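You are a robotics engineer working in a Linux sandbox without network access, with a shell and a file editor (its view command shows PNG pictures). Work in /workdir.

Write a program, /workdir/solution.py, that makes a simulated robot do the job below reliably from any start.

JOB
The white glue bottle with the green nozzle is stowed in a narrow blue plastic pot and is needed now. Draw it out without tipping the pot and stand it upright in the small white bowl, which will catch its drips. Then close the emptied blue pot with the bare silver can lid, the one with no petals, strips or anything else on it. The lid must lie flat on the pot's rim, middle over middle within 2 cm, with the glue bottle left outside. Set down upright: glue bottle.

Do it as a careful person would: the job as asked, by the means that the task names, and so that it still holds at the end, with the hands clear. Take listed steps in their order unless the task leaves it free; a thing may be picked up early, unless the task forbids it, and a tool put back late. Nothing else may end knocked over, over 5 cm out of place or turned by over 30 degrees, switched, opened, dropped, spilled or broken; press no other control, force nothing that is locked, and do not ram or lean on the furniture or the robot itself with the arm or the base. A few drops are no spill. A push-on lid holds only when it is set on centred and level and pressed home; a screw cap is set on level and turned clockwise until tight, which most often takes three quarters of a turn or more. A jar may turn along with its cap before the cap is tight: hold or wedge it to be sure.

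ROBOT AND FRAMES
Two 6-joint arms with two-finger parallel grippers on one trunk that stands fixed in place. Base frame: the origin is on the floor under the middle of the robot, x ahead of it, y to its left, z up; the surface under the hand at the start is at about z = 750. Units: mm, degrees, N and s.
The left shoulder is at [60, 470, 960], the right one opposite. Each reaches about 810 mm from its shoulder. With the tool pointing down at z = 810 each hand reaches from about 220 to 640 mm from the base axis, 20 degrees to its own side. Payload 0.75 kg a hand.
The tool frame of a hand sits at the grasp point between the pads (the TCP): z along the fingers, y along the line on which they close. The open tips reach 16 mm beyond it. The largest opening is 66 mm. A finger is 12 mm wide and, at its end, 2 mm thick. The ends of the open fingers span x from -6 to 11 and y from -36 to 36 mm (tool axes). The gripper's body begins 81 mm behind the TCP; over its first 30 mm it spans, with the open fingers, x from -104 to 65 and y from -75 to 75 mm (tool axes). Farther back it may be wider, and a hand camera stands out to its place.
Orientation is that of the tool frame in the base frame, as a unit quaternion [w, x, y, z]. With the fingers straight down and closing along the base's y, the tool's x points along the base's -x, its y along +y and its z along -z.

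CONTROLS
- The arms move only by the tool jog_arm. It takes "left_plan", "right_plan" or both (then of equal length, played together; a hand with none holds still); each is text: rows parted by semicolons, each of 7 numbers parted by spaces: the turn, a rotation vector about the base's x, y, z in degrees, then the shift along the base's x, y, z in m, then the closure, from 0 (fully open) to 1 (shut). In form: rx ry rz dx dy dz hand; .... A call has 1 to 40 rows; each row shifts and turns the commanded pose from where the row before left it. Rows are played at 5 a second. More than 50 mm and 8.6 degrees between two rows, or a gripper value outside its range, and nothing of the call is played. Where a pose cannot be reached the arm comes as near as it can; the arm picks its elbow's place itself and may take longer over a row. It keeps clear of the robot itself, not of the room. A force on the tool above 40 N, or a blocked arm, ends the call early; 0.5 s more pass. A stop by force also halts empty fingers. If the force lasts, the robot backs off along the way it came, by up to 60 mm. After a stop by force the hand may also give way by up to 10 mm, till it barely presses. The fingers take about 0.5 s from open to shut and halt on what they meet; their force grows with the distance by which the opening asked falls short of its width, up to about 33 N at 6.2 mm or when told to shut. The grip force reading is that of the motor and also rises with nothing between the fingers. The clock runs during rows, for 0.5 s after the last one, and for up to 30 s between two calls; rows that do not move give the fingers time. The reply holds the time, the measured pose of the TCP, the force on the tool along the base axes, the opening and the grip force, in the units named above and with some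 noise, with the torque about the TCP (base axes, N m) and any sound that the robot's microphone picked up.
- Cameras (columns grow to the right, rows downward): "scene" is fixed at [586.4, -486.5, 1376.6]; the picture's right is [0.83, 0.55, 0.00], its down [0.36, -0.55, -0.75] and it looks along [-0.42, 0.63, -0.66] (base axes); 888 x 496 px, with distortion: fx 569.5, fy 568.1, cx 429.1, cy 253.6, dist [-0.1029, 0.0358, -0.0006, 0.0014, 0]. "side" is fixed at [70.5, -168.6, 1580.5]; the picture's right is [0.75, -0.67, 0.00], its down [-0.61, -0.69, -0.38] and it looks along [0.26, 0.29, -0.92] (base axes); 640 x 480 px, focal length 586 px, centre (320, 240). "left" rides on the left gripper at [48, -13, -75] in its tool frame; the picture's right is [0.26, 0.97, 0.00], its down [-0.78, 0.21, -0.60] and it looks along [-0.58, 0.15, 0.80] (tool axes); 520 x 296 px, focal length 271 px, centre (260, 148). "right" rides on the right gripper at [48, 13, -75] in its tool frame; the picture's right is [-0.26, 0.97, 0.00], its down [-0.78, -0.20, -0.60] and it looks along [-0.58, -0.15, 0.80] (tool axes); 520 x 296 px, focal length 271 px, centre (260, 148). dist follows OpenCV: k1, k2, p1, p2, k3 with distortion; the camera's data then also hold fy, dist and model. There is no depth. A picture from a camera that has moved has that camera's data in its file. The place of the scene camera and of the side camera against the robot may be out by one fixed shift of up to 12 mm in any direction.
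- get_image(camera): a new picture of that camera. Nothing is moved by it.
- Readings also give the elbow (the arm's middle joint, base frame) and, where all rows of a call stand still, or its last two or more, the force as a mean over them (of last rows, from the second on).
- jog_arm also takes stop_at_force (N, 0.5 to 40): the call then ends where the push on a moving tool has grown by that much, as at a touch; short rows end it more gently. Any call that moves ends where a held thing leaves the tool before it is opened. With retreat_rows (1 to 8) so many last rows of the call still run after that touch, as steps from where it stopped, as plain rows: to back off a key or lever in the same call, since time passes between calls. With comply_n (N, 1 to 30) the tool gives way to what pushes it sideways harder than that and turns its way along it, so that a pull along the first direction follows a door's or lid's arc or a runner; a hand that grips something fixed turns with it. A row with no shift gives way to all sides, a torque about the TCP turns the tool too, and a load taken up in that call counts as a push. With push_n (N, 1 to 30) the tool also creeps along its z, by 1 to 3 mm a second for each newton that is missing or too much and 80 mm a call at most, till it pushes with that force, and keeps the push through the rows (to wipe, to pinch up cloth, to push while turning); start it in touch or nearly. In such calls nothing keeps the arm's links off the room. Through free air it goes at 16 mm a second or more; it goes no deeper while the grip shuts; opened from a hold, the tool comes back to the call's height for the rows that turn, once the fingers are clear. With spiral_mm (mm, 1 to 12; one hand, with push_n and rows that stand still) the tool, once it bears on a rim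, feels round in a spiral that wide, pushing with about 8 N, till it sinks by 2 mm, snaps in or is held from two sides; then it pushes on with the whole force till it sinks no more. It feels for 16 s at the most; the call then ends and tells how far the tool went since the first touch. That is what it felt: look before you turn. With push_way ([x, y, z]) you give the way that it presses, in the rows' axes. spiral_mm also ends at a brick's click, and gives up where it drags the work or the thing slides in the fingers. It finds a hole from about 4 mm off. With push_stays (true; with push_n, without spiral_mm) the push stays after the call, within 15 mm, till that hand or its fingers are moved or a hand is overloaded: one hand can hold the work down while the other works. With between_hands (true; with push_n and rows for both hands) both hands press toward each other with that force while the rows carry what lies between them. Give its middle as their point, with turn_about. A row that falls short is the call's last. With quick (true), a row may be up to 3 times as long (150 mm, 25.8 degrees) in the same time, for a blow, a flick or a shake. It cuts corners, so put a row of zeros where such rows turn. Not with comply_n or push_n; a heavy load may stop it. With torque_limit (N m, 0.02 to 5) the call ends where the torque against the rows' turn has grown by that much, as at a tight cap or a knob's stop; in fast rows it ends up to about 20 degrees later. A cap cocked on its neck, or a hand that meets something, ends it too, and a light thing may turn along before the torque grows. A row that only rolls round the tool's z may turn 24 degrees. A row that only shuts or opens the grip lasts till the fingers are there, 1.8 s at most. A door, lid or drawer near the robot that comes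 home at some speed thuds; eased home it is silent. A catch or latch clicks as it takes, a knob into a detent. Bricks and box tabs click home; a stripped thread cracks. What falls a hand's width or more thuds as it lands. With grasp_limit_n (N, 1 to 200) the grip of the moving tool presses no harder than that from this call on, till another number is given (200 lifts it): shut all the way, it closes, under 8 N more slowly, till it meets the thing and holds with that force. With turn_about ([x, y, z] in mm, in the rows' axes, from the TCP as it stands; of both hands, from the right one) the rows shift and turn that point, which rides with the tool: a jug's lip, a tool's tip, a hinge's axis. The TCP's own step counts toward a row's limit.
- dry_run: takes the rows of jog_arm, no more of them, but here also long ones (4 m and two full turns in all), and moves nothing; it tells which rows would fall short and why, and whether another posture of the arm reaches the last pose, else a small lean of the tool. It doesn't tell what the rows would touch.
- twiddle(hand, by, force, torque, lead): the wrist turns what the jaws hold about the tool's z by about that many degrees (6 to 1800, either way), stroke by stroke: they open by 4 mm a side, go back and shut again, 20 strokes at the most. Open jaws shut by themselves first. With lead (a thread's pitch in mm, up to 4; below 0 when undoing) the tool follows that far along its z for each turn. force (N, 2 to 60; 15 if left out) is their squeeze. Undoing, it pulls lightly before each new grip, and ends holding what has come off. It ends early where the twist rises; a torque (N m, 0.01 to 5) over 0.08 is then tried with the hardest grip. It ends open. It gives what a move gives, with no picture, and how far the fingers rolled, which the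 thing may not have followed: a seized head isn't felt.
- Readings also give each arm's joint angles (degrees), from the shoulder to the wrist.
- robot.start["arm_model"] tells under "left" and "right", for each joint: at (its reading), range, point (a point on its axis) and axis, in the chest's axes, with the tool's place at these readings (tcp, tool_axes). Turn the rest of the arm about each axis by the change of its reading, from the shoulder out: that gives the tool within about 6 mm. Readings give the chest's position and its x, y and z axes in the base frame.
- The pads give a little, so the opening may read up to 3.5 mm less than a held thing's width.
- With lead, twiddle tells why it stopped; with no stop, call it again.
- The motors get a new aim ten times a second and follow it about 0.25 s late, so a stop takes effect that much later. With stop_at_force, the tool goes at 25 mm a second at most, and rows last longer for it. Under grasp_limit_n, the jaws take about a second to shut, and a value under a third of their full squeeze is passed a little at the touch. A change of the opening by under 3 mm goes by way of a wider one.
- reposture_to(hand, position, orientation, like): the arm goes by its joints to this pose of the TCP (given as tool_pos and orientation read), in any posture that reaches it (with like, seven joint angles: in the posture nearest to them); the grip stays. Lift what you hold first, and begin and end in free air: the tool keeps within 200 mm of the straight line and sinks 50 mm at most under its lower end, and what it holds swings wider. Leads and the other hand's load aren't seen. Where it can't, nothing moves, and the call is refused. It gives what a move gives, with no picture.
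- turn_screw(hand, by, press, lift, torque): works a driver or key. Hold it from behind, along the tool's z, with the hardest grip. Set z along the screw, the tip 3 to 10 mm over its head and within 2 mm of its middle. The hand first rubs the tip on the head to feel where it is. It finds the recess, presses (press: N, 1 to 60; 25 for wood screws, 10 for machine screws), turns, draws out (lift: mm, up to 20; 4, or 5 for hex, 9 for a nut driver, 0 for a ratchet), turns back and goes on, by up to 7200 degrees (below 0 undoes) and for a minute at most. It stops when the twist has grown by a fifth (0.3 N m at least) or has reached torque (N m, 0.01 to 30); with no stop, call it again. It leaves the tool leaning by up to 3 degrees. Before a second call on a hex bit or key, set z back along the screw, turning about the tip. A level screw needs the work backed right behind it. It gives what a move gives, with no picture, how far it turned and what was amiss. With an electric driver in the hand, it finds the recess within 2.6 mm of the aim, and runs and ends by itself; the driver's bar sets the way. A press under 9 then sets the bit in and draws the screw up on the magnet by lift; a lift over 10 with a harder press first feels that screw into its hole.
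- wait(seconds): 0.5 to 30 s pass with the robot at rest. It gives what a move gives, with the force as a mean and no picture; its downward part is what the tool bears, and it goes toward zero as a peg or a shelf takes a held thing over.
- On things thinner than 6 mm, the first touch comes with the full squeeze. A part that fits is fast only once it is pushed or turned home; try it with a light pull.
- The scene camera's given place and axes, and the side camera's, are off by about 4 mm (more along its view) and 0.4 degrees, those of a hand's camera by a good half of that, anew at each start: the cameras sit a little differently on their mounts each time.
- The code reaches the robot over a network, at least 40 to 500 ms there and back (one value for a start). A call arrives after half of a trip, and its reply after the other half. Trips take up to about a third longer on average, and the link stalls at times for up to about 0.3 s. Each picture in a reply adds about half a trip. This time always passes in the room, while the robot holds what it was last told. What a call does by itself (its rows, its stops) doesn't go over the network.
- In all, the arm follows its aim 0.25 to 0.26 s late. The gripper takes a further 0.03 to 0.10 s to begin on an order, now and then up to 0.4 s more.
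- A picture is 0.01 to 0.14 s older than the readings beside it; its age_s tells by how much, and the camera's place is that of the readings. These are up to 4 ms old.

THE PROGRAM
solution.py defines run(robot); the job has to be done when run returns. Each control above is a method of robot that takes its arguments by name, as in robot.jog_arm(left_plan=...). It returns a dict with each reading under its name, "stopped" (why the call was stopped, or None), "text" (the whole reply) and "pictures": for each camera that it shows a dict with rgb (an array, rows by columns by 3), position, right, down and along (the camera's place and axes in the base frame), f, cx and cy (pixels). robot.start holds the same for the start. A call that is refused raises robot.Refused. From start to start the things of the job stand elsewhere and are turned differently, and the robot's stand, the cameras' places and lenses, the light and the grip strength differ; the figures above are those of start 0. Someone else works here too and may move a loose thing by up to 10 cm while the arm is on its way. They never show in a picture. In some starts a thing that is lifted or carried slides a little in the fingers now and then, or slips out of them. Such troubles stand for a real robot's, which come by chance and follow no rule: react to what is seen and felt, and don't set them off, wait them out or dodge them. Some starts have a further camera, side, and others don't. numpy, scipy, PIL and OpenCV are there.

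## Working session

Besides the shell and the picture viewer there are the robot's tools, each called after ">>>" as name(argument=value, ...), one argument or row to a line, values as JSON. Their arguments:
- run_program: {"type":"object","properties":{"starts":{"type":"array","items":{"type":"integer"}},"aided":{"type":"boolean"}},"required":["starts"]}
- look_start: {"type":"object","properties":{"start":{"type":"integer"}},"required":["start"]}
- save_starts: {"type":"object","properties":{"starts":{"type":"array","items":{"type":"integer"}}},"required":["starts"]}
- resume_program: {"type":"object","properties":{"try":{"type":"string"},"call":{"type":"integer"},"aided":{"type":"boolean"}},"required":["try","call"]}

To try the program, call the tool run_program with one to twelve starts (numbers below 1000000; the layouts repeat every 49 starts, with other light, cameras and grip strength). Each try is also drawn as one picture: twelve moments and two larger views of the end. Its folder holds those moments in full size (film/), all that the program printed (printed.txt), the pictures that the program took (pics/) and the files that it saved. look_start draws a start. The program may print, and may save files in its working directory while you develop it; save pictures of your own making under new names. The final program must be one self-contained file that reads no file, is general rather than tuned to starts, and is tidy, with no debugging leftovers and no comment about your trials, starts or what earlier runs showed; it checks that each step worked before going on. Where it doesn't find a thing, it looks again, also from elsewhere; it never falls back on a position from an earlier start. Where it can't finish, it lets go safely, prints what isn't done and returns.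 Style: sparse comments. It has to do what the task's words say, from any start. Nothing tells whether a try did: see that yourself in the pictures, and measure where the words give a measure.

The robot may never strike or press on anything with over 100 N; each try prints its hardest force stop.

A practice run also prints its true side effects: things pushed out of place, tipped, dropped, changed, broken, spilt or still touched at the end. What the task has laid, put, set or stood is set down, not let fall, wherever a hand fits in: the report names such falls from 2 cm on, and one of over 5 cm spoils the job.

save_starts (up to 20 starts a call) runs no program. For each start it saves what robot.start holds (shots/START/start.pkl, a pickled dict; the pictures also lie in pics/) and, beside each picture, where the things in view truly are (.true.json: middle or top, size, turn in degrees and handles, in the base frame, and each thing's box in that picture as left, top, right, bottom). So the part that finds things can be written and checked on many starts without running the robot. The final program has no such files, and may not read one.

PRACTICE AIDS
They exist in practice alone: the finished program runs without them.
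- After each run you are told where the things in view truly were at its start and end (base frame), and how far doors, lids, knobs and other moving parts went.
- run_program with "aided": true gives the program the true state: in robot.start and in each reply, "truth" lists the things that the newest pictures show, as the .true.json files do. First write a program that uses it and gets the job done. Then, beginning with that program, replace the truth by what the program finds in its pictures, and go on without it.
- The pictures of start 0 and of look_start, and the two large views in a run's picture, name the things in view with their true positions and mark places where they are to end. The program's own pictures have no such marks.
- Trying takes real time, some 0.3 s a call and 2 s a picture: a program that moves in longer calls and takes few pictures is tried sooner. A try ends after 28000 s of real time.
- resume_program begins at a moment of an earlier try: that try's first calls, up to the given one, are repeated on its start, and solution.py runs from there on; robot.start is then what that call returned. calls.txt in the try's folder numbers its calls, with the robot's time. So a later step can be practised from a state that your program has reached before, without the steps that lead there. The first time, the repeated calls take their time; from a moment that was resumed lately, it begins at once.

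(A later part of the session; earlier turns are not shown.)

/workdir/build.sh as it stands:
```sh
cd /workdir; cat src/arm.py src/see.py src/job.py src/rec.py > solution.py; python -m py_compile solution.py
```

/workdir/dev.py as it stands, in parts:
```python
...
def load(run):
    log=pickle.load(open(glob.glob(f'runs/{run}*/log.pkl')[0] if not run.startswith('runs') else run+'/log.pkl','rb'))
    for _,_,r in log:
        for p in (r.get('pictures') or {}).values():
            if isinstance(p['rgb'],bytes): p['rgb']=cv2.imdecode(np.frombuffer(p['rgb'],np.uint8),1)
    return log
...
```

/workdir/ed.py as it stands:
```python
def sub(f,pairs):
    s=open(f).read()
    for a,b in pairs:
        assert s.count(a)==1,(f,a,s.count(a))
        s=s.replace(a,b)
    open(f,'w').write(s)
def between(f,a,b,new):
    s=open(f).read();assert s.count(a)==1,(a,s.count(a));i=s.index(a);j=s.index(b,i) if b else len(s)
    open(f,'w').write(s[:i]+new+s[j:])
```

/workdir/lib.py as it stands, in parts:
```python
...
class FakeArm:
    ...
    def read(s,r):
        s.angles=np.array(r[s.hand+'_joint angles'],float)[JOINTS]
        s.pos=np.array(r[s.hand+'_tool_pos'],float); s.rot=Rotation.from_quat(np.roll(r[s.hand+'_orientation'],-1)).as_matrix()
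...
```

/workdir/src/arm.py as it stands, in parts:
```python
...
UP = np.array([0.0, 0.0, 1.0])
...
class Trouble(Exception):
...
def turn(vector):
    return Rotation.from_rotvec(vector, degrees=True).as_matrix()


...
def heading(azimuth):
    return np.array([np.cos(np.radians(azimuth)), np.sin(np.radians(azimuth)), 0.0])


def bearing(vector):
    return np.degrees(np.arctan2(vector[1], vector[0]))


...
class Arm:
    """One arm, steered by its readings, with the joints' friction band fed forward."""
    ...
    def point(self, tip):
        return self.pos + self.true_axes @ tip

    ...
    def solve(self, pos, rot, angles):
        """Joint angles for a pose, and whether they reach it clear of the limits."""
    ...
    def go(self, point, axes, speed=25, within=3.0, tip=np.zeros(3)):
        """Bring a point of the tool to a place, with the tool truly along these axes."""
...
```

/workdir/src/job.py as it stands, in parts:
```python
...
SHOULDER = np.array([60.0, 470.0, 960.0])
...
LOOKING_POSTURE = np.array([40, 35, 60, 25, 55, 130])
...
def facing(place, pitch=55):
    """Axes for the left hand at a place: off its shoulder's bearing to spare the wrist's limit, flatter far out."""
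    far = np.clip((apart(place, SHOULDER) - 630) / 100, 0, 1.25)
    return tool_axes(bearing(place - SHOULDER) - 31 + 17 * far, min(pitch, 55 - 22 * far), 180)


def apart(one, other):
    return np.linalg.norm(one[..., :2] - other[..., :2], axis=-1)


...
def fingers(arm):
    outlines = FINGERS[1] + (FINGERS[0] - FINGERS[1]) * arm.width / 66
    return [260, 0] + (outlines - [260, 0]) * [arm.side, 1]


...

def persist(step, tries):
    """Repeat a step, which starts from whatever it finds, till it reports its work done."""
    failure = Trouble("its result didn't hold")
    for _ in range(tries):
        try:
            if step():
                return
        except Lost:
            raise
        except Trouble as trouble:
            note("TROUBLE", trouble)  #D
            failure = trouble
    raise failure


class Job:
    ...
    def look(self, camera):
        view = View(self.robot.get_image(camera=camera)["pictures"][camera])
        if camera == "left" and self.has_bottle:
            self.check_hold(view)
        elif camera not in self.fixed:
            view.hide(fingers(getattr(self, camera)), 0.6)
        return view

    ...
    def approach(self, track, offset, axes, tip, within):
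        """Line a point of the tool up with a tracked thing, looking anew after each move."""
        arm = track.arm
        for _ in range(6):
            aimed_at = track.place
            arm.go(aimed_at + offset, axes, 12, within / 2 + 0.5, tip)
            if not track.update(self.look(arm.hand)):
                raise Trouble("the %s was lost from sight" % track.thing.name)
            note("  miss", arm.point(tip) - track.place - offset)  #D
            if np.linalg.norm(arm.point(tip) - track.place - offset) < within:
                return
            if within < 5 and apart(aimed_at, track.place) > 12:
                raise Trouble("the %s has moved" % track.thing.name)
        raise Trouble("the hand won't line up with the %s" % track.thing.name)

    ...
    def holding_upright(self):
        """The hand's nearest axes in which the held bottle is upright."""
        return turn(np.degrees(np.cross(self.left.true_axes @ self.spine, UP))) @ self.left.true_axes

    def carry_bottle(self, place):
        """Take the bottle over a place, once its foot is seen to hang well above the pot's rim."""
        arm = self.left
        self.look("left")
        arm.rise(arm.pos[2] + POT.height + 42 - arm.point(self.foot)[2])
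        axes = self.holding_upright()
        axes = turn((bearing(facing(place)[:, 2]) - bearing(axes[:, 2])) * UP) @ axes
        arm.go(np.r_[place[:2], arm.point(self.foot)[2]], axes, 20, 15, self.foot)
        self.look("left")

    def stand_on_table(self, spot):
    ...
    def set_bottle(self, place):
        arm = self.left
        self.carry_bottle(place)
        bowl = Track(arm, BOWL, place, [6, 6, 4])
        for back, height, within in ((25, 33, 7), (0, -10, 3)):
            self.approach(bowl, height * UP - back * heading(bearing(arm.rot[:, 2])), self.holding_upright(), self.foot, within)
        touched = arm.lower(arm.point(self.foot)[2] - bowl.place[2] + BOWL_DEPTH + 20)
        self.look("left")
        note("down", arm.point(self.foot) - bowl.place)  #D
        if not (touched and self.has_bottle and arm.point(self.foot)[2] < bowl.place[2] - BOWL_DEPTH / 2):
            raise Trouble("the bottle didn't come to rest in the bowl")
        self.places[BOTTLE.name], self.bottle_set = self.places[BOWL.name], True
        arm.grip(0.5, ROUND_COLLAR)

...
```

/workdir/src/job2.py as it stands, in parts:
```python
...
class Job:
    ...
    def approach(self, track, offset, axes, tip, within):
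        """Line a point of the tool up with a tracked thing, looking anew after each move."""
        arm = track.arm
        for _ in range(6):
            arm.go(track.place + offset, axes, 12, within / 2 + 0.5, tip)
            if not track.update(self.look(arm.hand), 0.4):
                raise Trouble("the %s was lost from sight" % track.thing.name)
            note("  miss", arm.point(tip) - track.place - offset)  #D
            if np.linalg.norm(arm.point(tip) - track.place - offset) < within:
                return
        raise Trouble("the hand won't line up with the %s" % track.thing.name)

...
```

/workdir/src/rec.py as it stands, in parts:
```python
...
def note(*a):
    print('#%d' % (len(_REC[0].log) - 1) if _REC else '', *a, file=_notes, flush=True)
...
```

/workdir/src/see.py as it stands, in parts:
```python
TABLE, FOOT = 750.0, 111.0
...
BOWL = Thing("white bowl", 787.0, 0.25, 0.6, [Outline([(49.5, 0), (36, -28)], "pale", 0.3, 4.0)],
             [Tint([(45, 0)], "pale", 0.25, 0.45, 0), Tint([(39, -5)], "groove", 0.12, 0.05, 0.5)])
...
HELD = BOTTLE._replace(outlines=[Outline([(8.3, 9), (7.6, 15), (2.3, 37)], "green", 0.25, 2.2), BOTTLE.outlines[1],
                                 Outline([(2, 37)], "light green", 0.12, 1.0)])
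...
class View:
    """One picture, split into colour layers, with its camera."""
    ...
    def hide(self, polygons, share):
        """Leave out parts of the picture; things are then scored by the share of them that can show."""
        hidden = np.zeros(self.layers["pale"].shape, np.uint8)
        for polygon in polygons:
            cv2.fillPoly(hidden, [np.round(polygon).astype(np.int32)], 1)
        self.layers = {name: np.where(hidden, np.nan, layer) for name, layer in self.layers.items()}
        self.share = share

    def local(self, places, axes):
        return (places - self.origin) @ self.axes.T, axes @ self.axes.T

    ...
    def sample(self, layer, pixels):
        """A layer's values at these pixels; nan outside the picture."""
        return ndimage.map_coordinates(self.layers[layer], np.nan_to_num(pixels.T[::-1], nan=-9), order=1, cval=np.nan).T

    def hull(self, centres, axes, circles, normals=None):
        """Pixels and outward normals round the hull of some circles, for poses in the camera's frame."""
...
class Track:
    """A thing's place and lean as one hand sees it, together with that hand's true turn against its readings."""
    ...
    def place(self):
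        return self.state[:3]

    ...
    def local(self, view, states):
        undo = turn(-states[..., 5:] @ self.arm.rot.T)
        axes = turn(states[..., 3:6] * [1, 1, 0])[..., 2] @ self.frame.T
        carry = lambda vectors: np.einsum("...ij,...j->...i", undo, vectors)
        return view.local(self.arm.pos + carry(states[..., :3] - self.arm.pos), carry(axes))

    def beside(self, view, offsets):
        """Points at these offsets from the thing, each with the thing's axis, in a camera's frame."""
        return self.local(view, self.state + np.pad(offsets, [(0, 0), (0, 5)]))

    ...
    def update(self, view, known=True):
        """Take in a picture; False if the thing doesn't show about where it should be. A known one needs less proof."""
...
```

```bash
cd /workdir && for s in 101 108; do echo == $s; grep -v "TRUE" runs/027_start$s/notes.txt | awk -F'[# ]' '$2<=40' | cut -c1-150; grep TRUE runs/027_start$s/notes.txt | awk -F'[# ]' '$2>=20 && $2<=36' | cut -c1-100; done; cat fits.py
```

```text
== 101
#5 survey glue bottle [518.  -8. 865.] 1.05
#5 survey white bowl [314. 140. 787.] 1.83
#5 survey white bowl [ 430. -204.  787.] 0.32
#5 survey bare can lid [ 430. -212.  836.] 1.62
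#5 survey bare can lid [374.  92. 836.] 0.30
#7   see left white bowl 0.90 [314.6 139.7 790.2   0.    0.    0.    0.1   0. ] way 0
#9   see left white bowl 0.89 [314.  139.9 789.9   0.   -0.   -0.1   0.   -0.1] way 25
#9   miss [-0.   0.3  0.1]
#12   see left glue bottle 0.61 [518.8 -11.8 856.8   0.   -0.   -1.1   0.4  -0.9] way 0
#14   see left glue bottle 0.75 [522.3 -14.6 858.6   0.1  -0.   -0.9   3.3  -0.1] way 57
#14 flat [43. 57. 96. 51.]
#17   see left glue bottle 0.74 [521.7 -11.1 860.5   0.2   0.   -0.2   3.   -0.8] way 44
#17   miss [ 1.4 -4.1 -1.9]
#19   see left glue bottle 0.80 [521.8 -11.4 860.9   0.2   0.   -0.3   3.   -0.9] way 4
#19   miss [-0.2 -0.4 -0.6]
#22   see left glue bottle 0.66 [521.4  -9.5 861.8   0.2   0.   -0.7   2.7  -1.3] way 34
#22   miss [ 0.1 -1.6 -1.5]
#22 grip [-63.5  -1.3  78.3]
#25 lifted 26.2
#26   see left glue bottle 0.81 [520.2  -9.1 991.   -1.8  -1.1  -0.7   2.7  -1.3] way 0
#26   hold [-62.3  -0.5  81.3]
#28   see left glue bottle 0.71 [314.1 140.3 991.3  -0.1   0.2  -0.7   2.7  -1.3] way 0
#28   hold [-62.3  -0.7  81.4]
#30   see left glue bottle 0.70 [309.6 163.9 934.4  -0.   -0.1  -0.7   2.7  -1.3] way 0
#30   hold [-62.6  -0.4  81.6]
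#30   see left white bowl 0.57 [315.5 142.6 793.9  -0.   -0.   -1.1   2.7  -1.6] way 61
#30   miss [-3.1 -3.6 -3.5]
#32   see left glue bottle 0.70 [314.8 141.5 895.4   0.   -0.1  -1.1   2.7  -1.6] way 0
#32   hold [-61.9  -1.   81.8]
#32   see left white bowl 0.96 [308.4 130.4 791.2  -0.   -0.   -4.2   5.5  -1. ] way 45
#32   miss [2.7 6.1 3.8]
#32 TROUBLE the white bowl has moved
#36   see left glue bottle 0.73 [314.8 142.4 994.7  -0.3  -0.   -4.2   5.5  -1. ] way 0
#36   hold [-61.1  -1.8  81.1]
#36 survey white bowl [314. 144. 787.] 1.61
#37   see left glue bottle 0.73 [315.8 142.3 997.2  -0.3   0.   -4.2   5.5  -1. ] way 0
#37   hold [-59.   -3.1  79.6]
#39   see left glue bottle 0.75 [259.6 -59.4 993.6  -0.5  -0.   -4.2   5.5  -1. ] way 0
#39   hold [-61.3  -0.6  81.4]
#40   see left glue bottle 0.76 [259.5 -59.9 994.    0.   -0.1  -4.2   5.5  -1. ] way 0
#40   hold [-60.7  -0.7  81.4]
#25       TRUE glue bottle [519.0, -9.0, 941.0] tilt 0 yaw -82.0
#27       TRUE glue bottle [314.0, 141.0, 941.0] tilt 2 yaw -95.0
#29       TRUE glue bottle [309.0, 165.0, 884.0] tilt 2 yaw -95.0
#31       TRUE glue bottle [314.0, 143.0, 845.0] tilt 2 yaw -95.0
#33       TRUE glue bottle [314.0, 144.0, 943.0] tilt 3 yaw -95.0
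== 108
#5 survey glue bottle [514. -12. 865.] 1.21
#5 survey white bowl [310. -16. 787.] 1.50
#5 survey white bowl [ 398. -264.  787.] 0.28
#5 survey bare can lid [ 426. -216.  836.] 1.59
#7   see left white bowl 0.81 [307.7  -9.8 790.4   0.    0.    0.3   0.6   0.2] way 0
#9   see left white bowl 0.84 [311.8  -8.8 790.5   0.    0.    0.3   0.5   1.5] way 24
#9   miss [-4.1 -0.3  1.6]
#12   see left glue bottle 0.65 [515.8  -8.3 858.9   0.   -0.   -0.7   1.2   0.6] way 0
#14   see left glue bottle 0.64 [522.7  -5.2 858.    0.   -0.    0.1   1.3   3.4] way 50
#14 flat [60. 39. 98. 62.]
#18   see left glue bottle 0.78 [524.8  -3.9 860.5   0.1  -0.    1.1   2.8   3.7] way 51
#18   miss [-2.7 -2.  -2.7]
#22   see left glue bottle 0.75 [524.4  -3.9 861.5   0.2  -0.    1.4   3.    3.7] way 3
#22   miss [-0.4 -0.1 -2.4]
#26   see left glue bottle 0.75 [523.7  -2.  862.6   0.2  -0.    1.2   1.5   3.1] way 28
#26   miss [ 0.4 -3.   1.9]
#30   see left glue bottle 0.73 [524.   -2.1 863.1   0.2  -0.    1.1   1.3   2.7] way 2
#30   miss [ 0.6 -1.2  1.8]
#30 grip [-64.6  -1.   81.9]
#33 lifted 29.9
#34   see left glue bottle 0.83 [523.9  -1.1 987.9  -0.1  -2.    1.1   1.3   2.7] way 0
#34   hold [-60.1   2.   81.9]
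#36   see left glue bottle 0.76 [312.   -7.5 986.6  -0.4  -0.2   1.1   1.3   2.7] way 0
#36   hold [-60.    2.6  81.5]
#38   see left glue bottle 0.76 [315.2  15.7 931.5   0.2  -0.    1.1   1.3   2.7] way 0
#38   hold [-59.4   2.4  81.5]
#38   see left white bowl 0.60 [315.9  -8.5 792.6  -0.    0.   -0.4   0.5   2. ] way 60
#38   miss [-5.5  2.1 -5.1]
#40   see left glue bottle 0.73 [318.9  17.2 935.4  -0.   -0.1  -0.4   0.5   2. ] way 0
#40   hold [-59.6   2.6  81.3]
#40   see left white bowl 0.25 [316.1  -7.9 793.3  -0.    0.   -0.4   0.3   2. ] way 5
#40 TROUBLE the white bowl was lost from sight
#27       TRUE glue bottle [518.0, -9.0, 813.0] tilt 2 yaw -91.0
#27       TRUE plastic pot [519.0, -9.0, 797.0] tilt 2 yaw -91.0
#29       TRUE glue bottle [519.0, -10.0, 812.0] tilt 0 yaw -92.0
#32       TRUE plastic pot [519.0, -11.0, 796.0] tilt 0 yaw -92.0
#33       TRUE glue bottle [521.0, -9.0, 936.0] tilt 1 yaw -90.0
#35       TRUE glue bottle [309.0, -14.0, 933.0] tilt 3 yaw -113.0
"""python fits.py out cols scale run:idx ... overlays the logged fits"""
from lib import *
import sys
TH={t.name:t for t in (BOTTLE,BOWL,LID,POT)}
def fit_im(log,i,k=2):
    rd=next(r for n,_,r in log[i::-1] if 'left_tool_pos' in r);cam=log[i][1]['camera'];p=log[i][2]['pictures'][cam]
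    im=cv2.resize(bgr(p),None,fx=k,fy=k,interpolation=cv2.INTER_CUBIC);lab=''
    for name,state,score in log[i][2].get('fits',[]):
        arm=FakeArm(cam);arm.read(rd);v=View(p);tr=Track(arm,TH[name],state[:3],1);c,a=tr.local(v,state)
        for o in tr.thing.outlines:
            for q in v.hull(c,a,o.circles)[0]:
                if np.isfinite(q).all() and np.abs(q).max()<2000: cv2.circle(im,tuple(np.round((q+.5)*k-.5).astype(int)),2,(0,0,255),-1)
        lab+=f' {name.split()[-1]} {score:.2f}'
    return im,lab
if __name__=='__main__':
    ims=[];labs=[];logs={}
    for a in sys.argv[3:]:
        run,idx=a.split(':');log=logs.setdefault(run,None) or load('runs/'+run);logs[run]=log
        for i in idx.split(','):
            im,lab=fit_im(log,int(i));ims.append(im);labs.append(run.split('start')[-1]+'#'+i+lab)
    mont(ims,'v/a.png',int(sys.argv[1]),float(sys.argv[2]),labs)
```

```bash
cd /workdir && python fits.py 3 0.5 027_start101:28,30,32 027_start108:36,38,40
```

```text
(no output)
```

View /workdir/v/a.png

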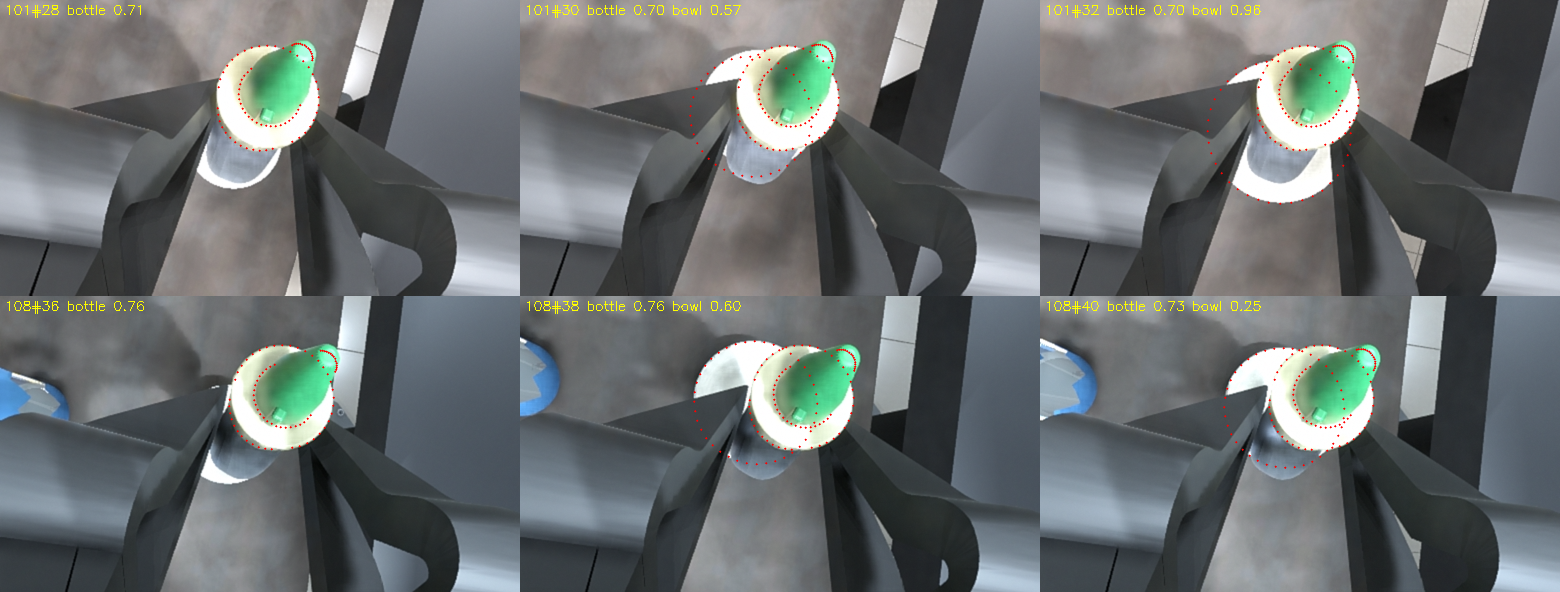

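```bash
cd /workdir && cat lib.py && ls runs | tail -60 | tr '\n' ' '
```

```text
import os
from dev import *
exec(''.join(x for f in ('arm','see') for x in open(f'src/{f}.py') if '#D' not in x or 'self.score' in x))
NAMES={'glue bottle':'glue bottle collar','white bowl':'bowl','bare can lid':'bare can lid','blue pot':'plastic pot'}
class FakeArm:
    def __init__(s,hand): s.hand=hand; s.skew=np.zeros(3); s.skew_doubt=3.0; s.skew_posture=np.zeros(6)
    skew_drift=Arm.skew_drift
    @property
    def true_axes(s): return s.rot@turn(s.skew)
    def read(s,r):
        s.angles=np.array(r[s.hand+'_joint angles'],float)[JOINTS]
        s.pos=np.array(r[s.hand+'_tool_pos'],float); s.rot=Rotation.from_quat(np.roll(r[s.hand+'_orientation'],-1)).as_matrix()
def overlay(p,v,tr,state=None,col=(0,0,255),k=2):
    im=cv2.resize(bgr(p),None,fx=k,fy=k,interpolation=cv2.INTER_CUBIC)
    c,a=tr.local(v,tr.state if state is None else state)
    for o in tr.thing.outlines:
        for q in v.hull(c,a,o.circles)[0]:
            if np.isfinite(q).all() and np.abs(q).max()<2000: cv2.circle(im,tuple(np.round((q+.5)*k-.5).astype(int)),1,col,-1)
    return im
_src=open('src/job.py').read()
exec(_src[_src.index('# Pixels of the left'):_src.index('def facing')]);exec(_src[_src.index('def fingers'):_src.index('def clearance')])
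016_start21 016_start22 016_start3 017_start15 017_start16 017_start18 017_start23 017_start24 017_start3 018_start15 018_start16 018_start18 018_start23 018_start24 019_start16 019_start24 020_start16 020_start24 021_start15 021_start21 021_start22 021_start25 021_start26 021_start27 021_start28 021_start3 022_start28 022_start29 022_start30 023_start29 023_start31 023_start32 023_start33 024_start33 024_start34 024_start35 024_start36 024_start37 024_start38 024_start39 024_start40 024_start41 024_start42 025_start43 025_start44 025_start45 025_start46 025_start47 026_start100 026_start101 026_start102 026_start103 026_start104 026_start105 026_start106 026_start107 026_start108 026_start109 027_start101 027_start108 
```

```bash
cd /workdir && cat > t_vis.py <<'E'
from lib import *
import glob,re
np.set_printoptions(precision=0,suppress=True,linewidth=220)
res={}
runs=sorted(glob.glob('runs/024_*'))+glob.glob('runs/027_*')
fw=np.arange(-75,91,15);sd=np.arange(-60,61,15)
for run in runs:
    log=load(run)
    i=next(i for i,(n,k,r) in enumerate(log) if n=='get_image' and len(r.get('fits',[]))==2 and r['fits'][1][0]=='white bowl' and r['fits'][0][0]=='glue bottle')
    rd=next(r for n,_,r in log[i::-1] if 'left_tool_pos' in r);p=log[i][2]['pictures']['left']
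    arm=FakeArm('left');arm.read(rd);arm.width=rd['left_width'];arm.side=1
    st=log[i][2]['fits'][0][1];arm.skew=st[5:];v=View(p)
    b=Track(arm,HELD,st[:3],1);b.state=st
    fwd=heading(bearing(arm.rot[:,2]));lf=np.cross(UP,fwd)
    c,a=b.beside(v,np.outer([0,-13,13],fwd))
    v.hide([*fingers(arm),v.hull(c[0],a[0],[(4,37),(14.5,9),(14.5,-9)])[0],*v.hull(c,a,[(11,-26),(11,-FOOT)])[0]],0.2)
    foot=st[:3]-FOOT*UP
    for up in (97,33,10,-10):
        M=np.zeros((len(fw),len(sd)))
        for x,f in enumerate(fw):
            for y,s in enumerate(sd):
                t=Track(arm,BOWL,foot-up*UP-f*fwd-s*lf,1);ce,ax=t.local(v,t.state)
                pts,nr=v.hull(ce,ax,BOWL.outlines[0].circles);m=nr*4*271/ce[2]
                M[x,y]=np.isfinite(v.sample('pale',pts-m)+v.sample('pale',pts+m)).mean()
        res.setdefault(up,[]).append(M)
for up,Ms in res.items():
    print('up',up,' cols left offset',sd)
    for f,r in zip(fw,np.min(Ms,0)): print('%4d'%f,r*100)
E
python t_vis.py
```

```text
up 97  cols left offset [-60 -45 -30 -15   0  15  30  45  60]
 -75 [48. 45. 42. 35. 30. 25.  0.  0.  0.]
 -60 [42. 38. 32. 28. 20.  2.  0.  0.  0.]
 -45 [38. 30. 25. 18.  8.  0.  0.  0.  0.]
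 -30 [25. 22. 15.  2.  2.  2.  0.  0.  0.]
 -15 [ 2.  5.  5. 10.  5.  0.  0.  0.  0.]
   0 [ 2. 10.  5.  8.  5.  0.  5. 10. 10.]
  15 [ 0.  5. 10. 12. 18. 30. 28. 20. 18.]
  30 [ 5. 12. 15. 20. 28. 35. 38. 28. 22.]
  45 [12. 15. 20. 25. 32. 40. 45. 38. 30.]
  60 [15. 20. 25. 30. 38. 45. 52. 42. 35.]
  75 [18. 32. 32. 38. 45. 52. 62. 50. 42.]
  90 [18. 32. 42. 48. 50. 60. 78. 62. 57.]
up 33  cols left offset [-60 -45 -30 -15   0  15  30  45  60]
 -75 [38. 30. 30. 30. 30. 32. 30. 32. 45.]
 -60 [32. 32. 30. 32. 32. 30. 30. 20. 25.]
 -45 [35. 35. 38. 35. 30. 18. 10. 10. 15.]
 -30 [40. 35. 30. 25. 18.  8.  8.  2. 10.]
 -15 [32. 32. 25. 20. 22. 15.  0.  8. 15.]
   0 [18. 18. 12. 20. 22. 25. 12. 12. 10.]
  15 [ 8. 12. 12. 18. 28. 28. 28. 20. 18.]
  30 [ 5. 12. 18. 25. 32. 30. 32. 28. 20.]
  45 [12. 18. 22. 30. 38. 32. 35. 35. 28.]
  60 [12. 22. 28. 35. 42. 35. 40. 40. 32.]
  75 [18. 32. 35. 38. 42. 50. 50. 42. 40.]
  90 [18. 25. 30. 35. 40. 50. 48. 42. 35.]
up 10  cols left offset [-60 -45 -30 -15   0  15  30  45  60]
 -75 [32. 30. 28. 28. 25. 28. 28. 30. 40.]
 -60 [30. 28. 25. 28. 28. 28. 30. 40. 40.]
 -45 [30. 30. 28. 30. 30. 30. 28. 25. 25.]
 -30 [32. 35. 38. 32. 25. 15.  8. 20. 22.]
 -15 [38. 32. 30. 25. 30. 22.  8. 12. 22.]
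   0 [25. 30. 28. 22. 25. 22. 12. 15. 18.]
  15 [15. 12. 20. 22. 25. 25. 28. 20. 15.]
  30 [ 8. 12. 18. 28. 30. 28. 30. 25. 22.]
  45 [10. 18. 25. 32. 30. 30. 32. 32. 28.]
  60 [12. 22. 30. 35. 40. 30. 38. 35. 35.]
  75 [18. 28. 32. 30. 32. 28. 40. 35. 35.]
  90 [18. 22. 25. 30. 35. 35. 40. 35. 30.]
up -10  cols left offset [-60 -45 -30 -15   0  15  30  45  60]
 -75 [30. 28. 25. 25. 25. 25. 28. 32. 38.]
 -60 [28. 25. 22. 25. 22. 25. 30. 35. 38.]
 -45 [25. 25. 25. 25. 25. 28. 40. 40. 38.]
 -30 [28. 28. 28. 28. 32. 32. 20. 22. 28.]
 -15 [32. 35. 32. 32. 38. 28. 15. 20. 28.]
   0 [32. 35. 35. 35. 25. 22. 20. 20. 22.]
  15 [25. 22. 20. 30. 22. 22. 25. 20. 20.]
  30 [10. 15. 20. 28. 25. 25. 28. 25. 20.]
  45 [10. 18. 25. 32. 28. 28. 30. 30. 25.]
  60 [12. 25. 25. 28. 20. 15. 30. 28. 28.]
  75 [12. 25. 28. 25. 28. 18. 25. 28. 30.]
  90 [15. 20. 22. 28. 32. 22. 35. 30. 25.]
```

```bash
cd /workdir && python - <<'E'
from ed import *
sub('src/job.py',[
('''            aimed_at = track.place
            arm.go(aimed_at + offset, axes, 12, within / 2 + 0.5, tip)
''','''            arm.go(track.place + offset, axes, 12, within / 2 + 0.5, tip)
'''),
('''            note("  miss", arm.point(tip) - track.place - offset)  #D
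            if np.linalg.norm(arm.point(tip) - track.place - offset) < within:
                return
            if within < 5 and apart(aimed_at, track.place) > 12:
''','''            note("  miss", arm.point(tip) - track.place - offset)  #D
            if np.linalg.norm(arm.point(tip) - track.place - offset) < within:
                return
            if within < 5 and apart(arm.point(tip), track.place + offset) > 15:
'''),
('''        arm.go(np.r_[place[:2], arm.point(self.foot)[2]], axes, 20, 15, self.foot)
        self.look("left")
''','''        arm.go(np.r_[place[:2], arm.point(self.foot)[2]], axes, 20, 15, self.foot)
'''),
('''        self.carry_bottle(place)
        bowl = Track(arm, BOWL, place, [6, 6, 4])
        for back, height, within in ((25, 33, 7), (0, -10, 3)):
            self.approach(bowl, height * UP - back * heading(bearing(arm.rot[:, 2])), self.holding_upright(), self.foot, within)
''','''        # From a little beyond the bowl, the camera sees it between the fingers and the bottle doesn't hide it.
        self.carry_bottle(place + turn(bearing(facing(place)[:, 2]) * UP) @ [70, 25, 0])
        bowl = Track(arm, BOWL, place, [7, 7, 4])
        if not bowl.update(self.look("left")):
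            raise Trouble("the bowl is no longer where it was")
        arm.go(bowl.place + 75 * UP, self.holding_upright(), 15, 8, self.foot)
        self.approach(bowl, -10 * UP, self.holding_upright(), self.foot, 3)
'''),
])
E
sh build.sh; grep -n "def set_bottle" -A18 src/job.py; grep -n "def carry_bottle" -A10 src/job.py
cat > t_reach.py <<'E'
from lib import *
import pickle,glob,json
src=open('src/job.py').read()
exec(src[:src.index('def persist')])
class R: pass
r=R();r.start=load('runs/027_start101')[0][2]
arm=Arm(r,'left');foot=np.array([-62,0,81.])
bad=0
for x in range(220,421,25):
    row=''
    for y in range(-130,281,25):
        p=np.array([x,y,884.]);q=p+turn(bearing(facing(p)[:,2])*UP)@[70,25,0]
        ax=turn((bearing(facing(q)[:,2])-bearing(facing(np.array([470,40,0.]))[:,2]))*UP)@facing(np.array([470,40,0.]))
        ok=lambda t:arm.solve(t-ax@foot,ax,LOOKING_POSTURE.astype(float))[1]
        row+=' '+''.join('.' if ok(t) else 'X' for t in (q,p-[0,0,22],p-[0,0,130]))
    print(x,row)
E
python t_reach.py
```

```text
279:    def set_bottle(self, place):
280-        arm = self.left
281-        # From a little beyond the bowl, the camera sees it between the fingers and the bottle doesn't hide it.
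282-        self.carry_bottle(place + turn(bearing(facing(place)[:, 2]) * UP) @ [70, 25, 0])
283-        bowl = Track(arm, BOWL, place, [7, 7, 4])
284-        if not bowl.update(self.look("left")):
285-            raise Trouble("the bowl is no longer where it was")
286-        arm.go(bowl.place + 75 * UP, self.holding_upright(), 15, 8, self.foot)
287-        self.approach(bowl, -10 * UP, self.holding_upright(), self.foot, 3)
288-        touched = arm.lower(arm.point(self.foot)[2] - bowl.place[2] + BOWL_DEPTH + 20)
289-        self.look("left")
290-        note("down", arm.point(self.foot) - bowl.place)  #D
291-        if not (touched and self.has_bottle and arm.point(self.foot)[2] < bowl.place[2] - BOWL_DEPTH / 2):
292-            raise Trouble("the bottle didn't come to rest in the bowl")
293-        self.places[BOTTLE.name], self.bottle_set = self.places[BOWL.name], True
294-        arm.grip(0.5, ROUND_COLLAR)
295-
296-    def plan_raising(self, bottle):
297-        """A posture, and poses of collar and hand, that turn a fallen bottle up about its foot, clear of everything."""
251:    def carry_bottle(self, place):
252-        """Take the bottle over a place, once its foot is seen to hang well above the pot's rim."""
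253-        arm = self.left
254-        self.look("left")
255-        arm.rise(arm.pos[2] + POT.height + 42 - arm.point(self.foot)[2])
256-        axes = self.holding_upright()
257-        axes = turn((bearing(facing(place)[:, 2]) - bearing(axes[:, 2])) * UP) @ axes
258-        arm.go(np.r_[place[:2], arm.point(self.foot)[2]], axes, 20, 15, self.foot)
259-
260-    def stand_on_table(self, spot):
261-        arm = self.left
220  X.. ... ... ... ... ... ... ... ... ... ... ... ... ... ... ... ...
245  X.. X.. ... ... ... ... ... ... ... ... ... ... ... ... ... ... ...
270  X.. X.. ... ... ... ... ... ... ... ... ... ... ... ... ... ... ...
295  X.. X.. ... ... ... ... ... ... ... ... ... ... ... ... ... ... ...
320  X.. X.. X.. ... ... ... ... ... ... ... ... ... ... ... ... ... ...
345  X.. X.. X.. ... ... ... ... ... ... ... ... ... ... ... ... ... ...
370  X.. X.. X.. X.. ... ... ... ... ... ... ... ... ... ... ... ... ...
395  X.. X.. X.. X.. ... ... ... ... ... ... ... ... ... ... ... ... ...
420  XX. X.. X.. X.. X.. ... ... ... ... ... ... ... ... ... ... ... ...
```

```bash
cd /workdir && sed -e 's/fw=np.arange(-75,91,15);sd=np.arange(-60,61,15)/fw=np.arange(-135,-20,15);sd=np.arange(-150,1,15)/' -e 's/for up in (97,33,10,-10)/for up in (97,130)/' t_vis.py > t_vis2.py && python t_vis2.py; python - <<'E'
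import glob,re
P=set()
for f in glob.glob('/workdir/shots/*/pics/*scene*.true.json')+glob.glob('/workdir/shots/*/*scene*.true.json'):
    import json
    d=json.load(open(f)); d=d if isinstance(d,list) else d.get('things',d)
    for t in d:
        if t['name']=='bowl': P.add(tuple(int(x) for x in t['centre'][:2]))
print(len(P),sorted(P))
E
```

```text
up 97  cols left offset [-150 -135 -120 -105  -90  -75  -60  -45  -30  -15    0]
-135 [ 0. 10. 20. 25. 30. 32. 38. 40. 42. 38. 32.]
-120 [25. 30. 32. 35. 40. 45. 48. 48. 42. 40. 38.]
-105 [35. 40. 45. 45. 50. 52. 50. 42. 42. 40. 40.]
 -90 [45. 50. 52. 55. 55. 55. 48. 42. 40. 40. 40.]
 -75 [55. 57. 57. 55. 52. 52. 48. 45. 42. 35. 30.]
 -60 [57. 55. 55. 52. 52. 52. 42. 38. 32. 28. 20.]
 -45 [57. 55. 52. 48. 45. 42. 38. 30. 25. 18.  8.]
 -30 [48. 45. 42. 38. 35. 30. 25. 22. 15.  2.  2.]
up 130  cols left offset [-150 -135 -120 -105  -90  -75  -60  -45  -30  -15    0]
-135 [25. 30. 35. 38. 40. 45. 48. 50. 48. 42. 40.]
-120 [35. 40. 45. 48. 50. 52. 57. 52. 45. 45. 40.]
-105 [48. 50. 52. 57. 60. 62. 60. 48. 48. 45. 40.]
 -90 [55. 60. 62. 65. 62. 57. 50. 45. 42. 35. 32.]
 -75 [65. 65. 62. 57. 57. 50. 42. 40. 32. 25. 20.]
 -60 [57. 57. 52. 50. 48. 42. 38. 32. 28. 20. 10.]
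 -45 [50. 48. 45. 40. 38. 32. 28. 22. 18. 10.  2.]
 -30 [40. 38. 32. 30. 25. 20. 12.  2.  2.  2.  2.]
49 [(227, 196), (231, -90), (241, 120), (246, 48), (247, 5), (254, 87), (258, -10), (259, 144), (260, 25), (262, -92), (262, 190), (263, 75), (267, 73), (268, 27), (269, 169), (271, -20), (273, -5), (277, 207), (278, 75), (280, 193), (287, -20), (287, 80), (299, 163), (303, 40), (303, 103), (309, 101), (312, 131), (313, 139), (315, 40), (318, -13), (324, 267), (325, 179), (326, 46), (331, 97), (333, 222), (338, 125), (344, 22), (356, -78), (360, -1), (362, -11), (362, 156), (373, -48), (377, -26), (385, 114), (385, 208), (388, 24), (389, 177), (400, 156), (405, -3)]
```

```bash
cd /workdir && python - <<'E'
from ed import *
sub('src/job.py',[
('''        # From a little beyond the bowl, the camera sees it between the fingers and the bottle doesn't hide it.
        self.carry_bottle(place + turn(bearing(facing(place)[:, 2]) * UP) @ [70, 25, 0])
''','''        # Right above the bowl the bottle would hide it, so it is first seen from beyond or, far out, from short of it.
        aside = [70, 25, 0] if apart(place, SHOULDER) < 520 else [-80, -75, 0]
        self.carry_bottle(place + turn(bearing(facing(place)[:, 2]) * UP) @ aside)
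''')])
sub('t_reach.py',[('@[70,25,0]','@([70,25,0] if apart(p,SHOULDER)<520 else [-80,-75,0])'),('range(220,421,25)','range(195,446,25)'),('range(-130,281,25)','range(-130,331,25)')])
E
sh build.sh; python t_reach.py; grep -c aside solution.py
```

```text
195  ... ... ... ... ... ... ... ... ... ... ... ... ... ... ... ... ... ... ...
220  ... ... ... ... ... ... ... ... ... ... ... ... ... ... ... ... ... ... ...
245  ... ... ... ... ... ... ... ... ... ... ... ... ... ... ... ... ... ... ...
270  ... ... ... ... ... ... ... ... ... ... ... ... ... ... ... ... ... ... ...
295  ... ... ... ... ... ... ... ... ... ... ... ... ... ... ... ... ... ... ...
320  ... ... ... ... ... ... ... ... ... ... ... ... ... ... ... ... ... ... ...
345  ... ... ... ... ... ... ... ... ... ... ... ... ... ... ... ... ... ... ...
370  .X. ... ... ... ... ... ... ... ... ... ... ... ... ... ... ... ... ... ...
395  .XX ... ... ... ... ... ... ... ... ... ... ... ... ... ... ... ... ... ...
420  .XX .X. ... ... ... ... ... ... ... ... ... ... ... ... ... ... ... ... ...
445  .XX .XX .X. ... ... ... ... ... ... ... ... ... ... ... ... ... ... ... ...
4
```

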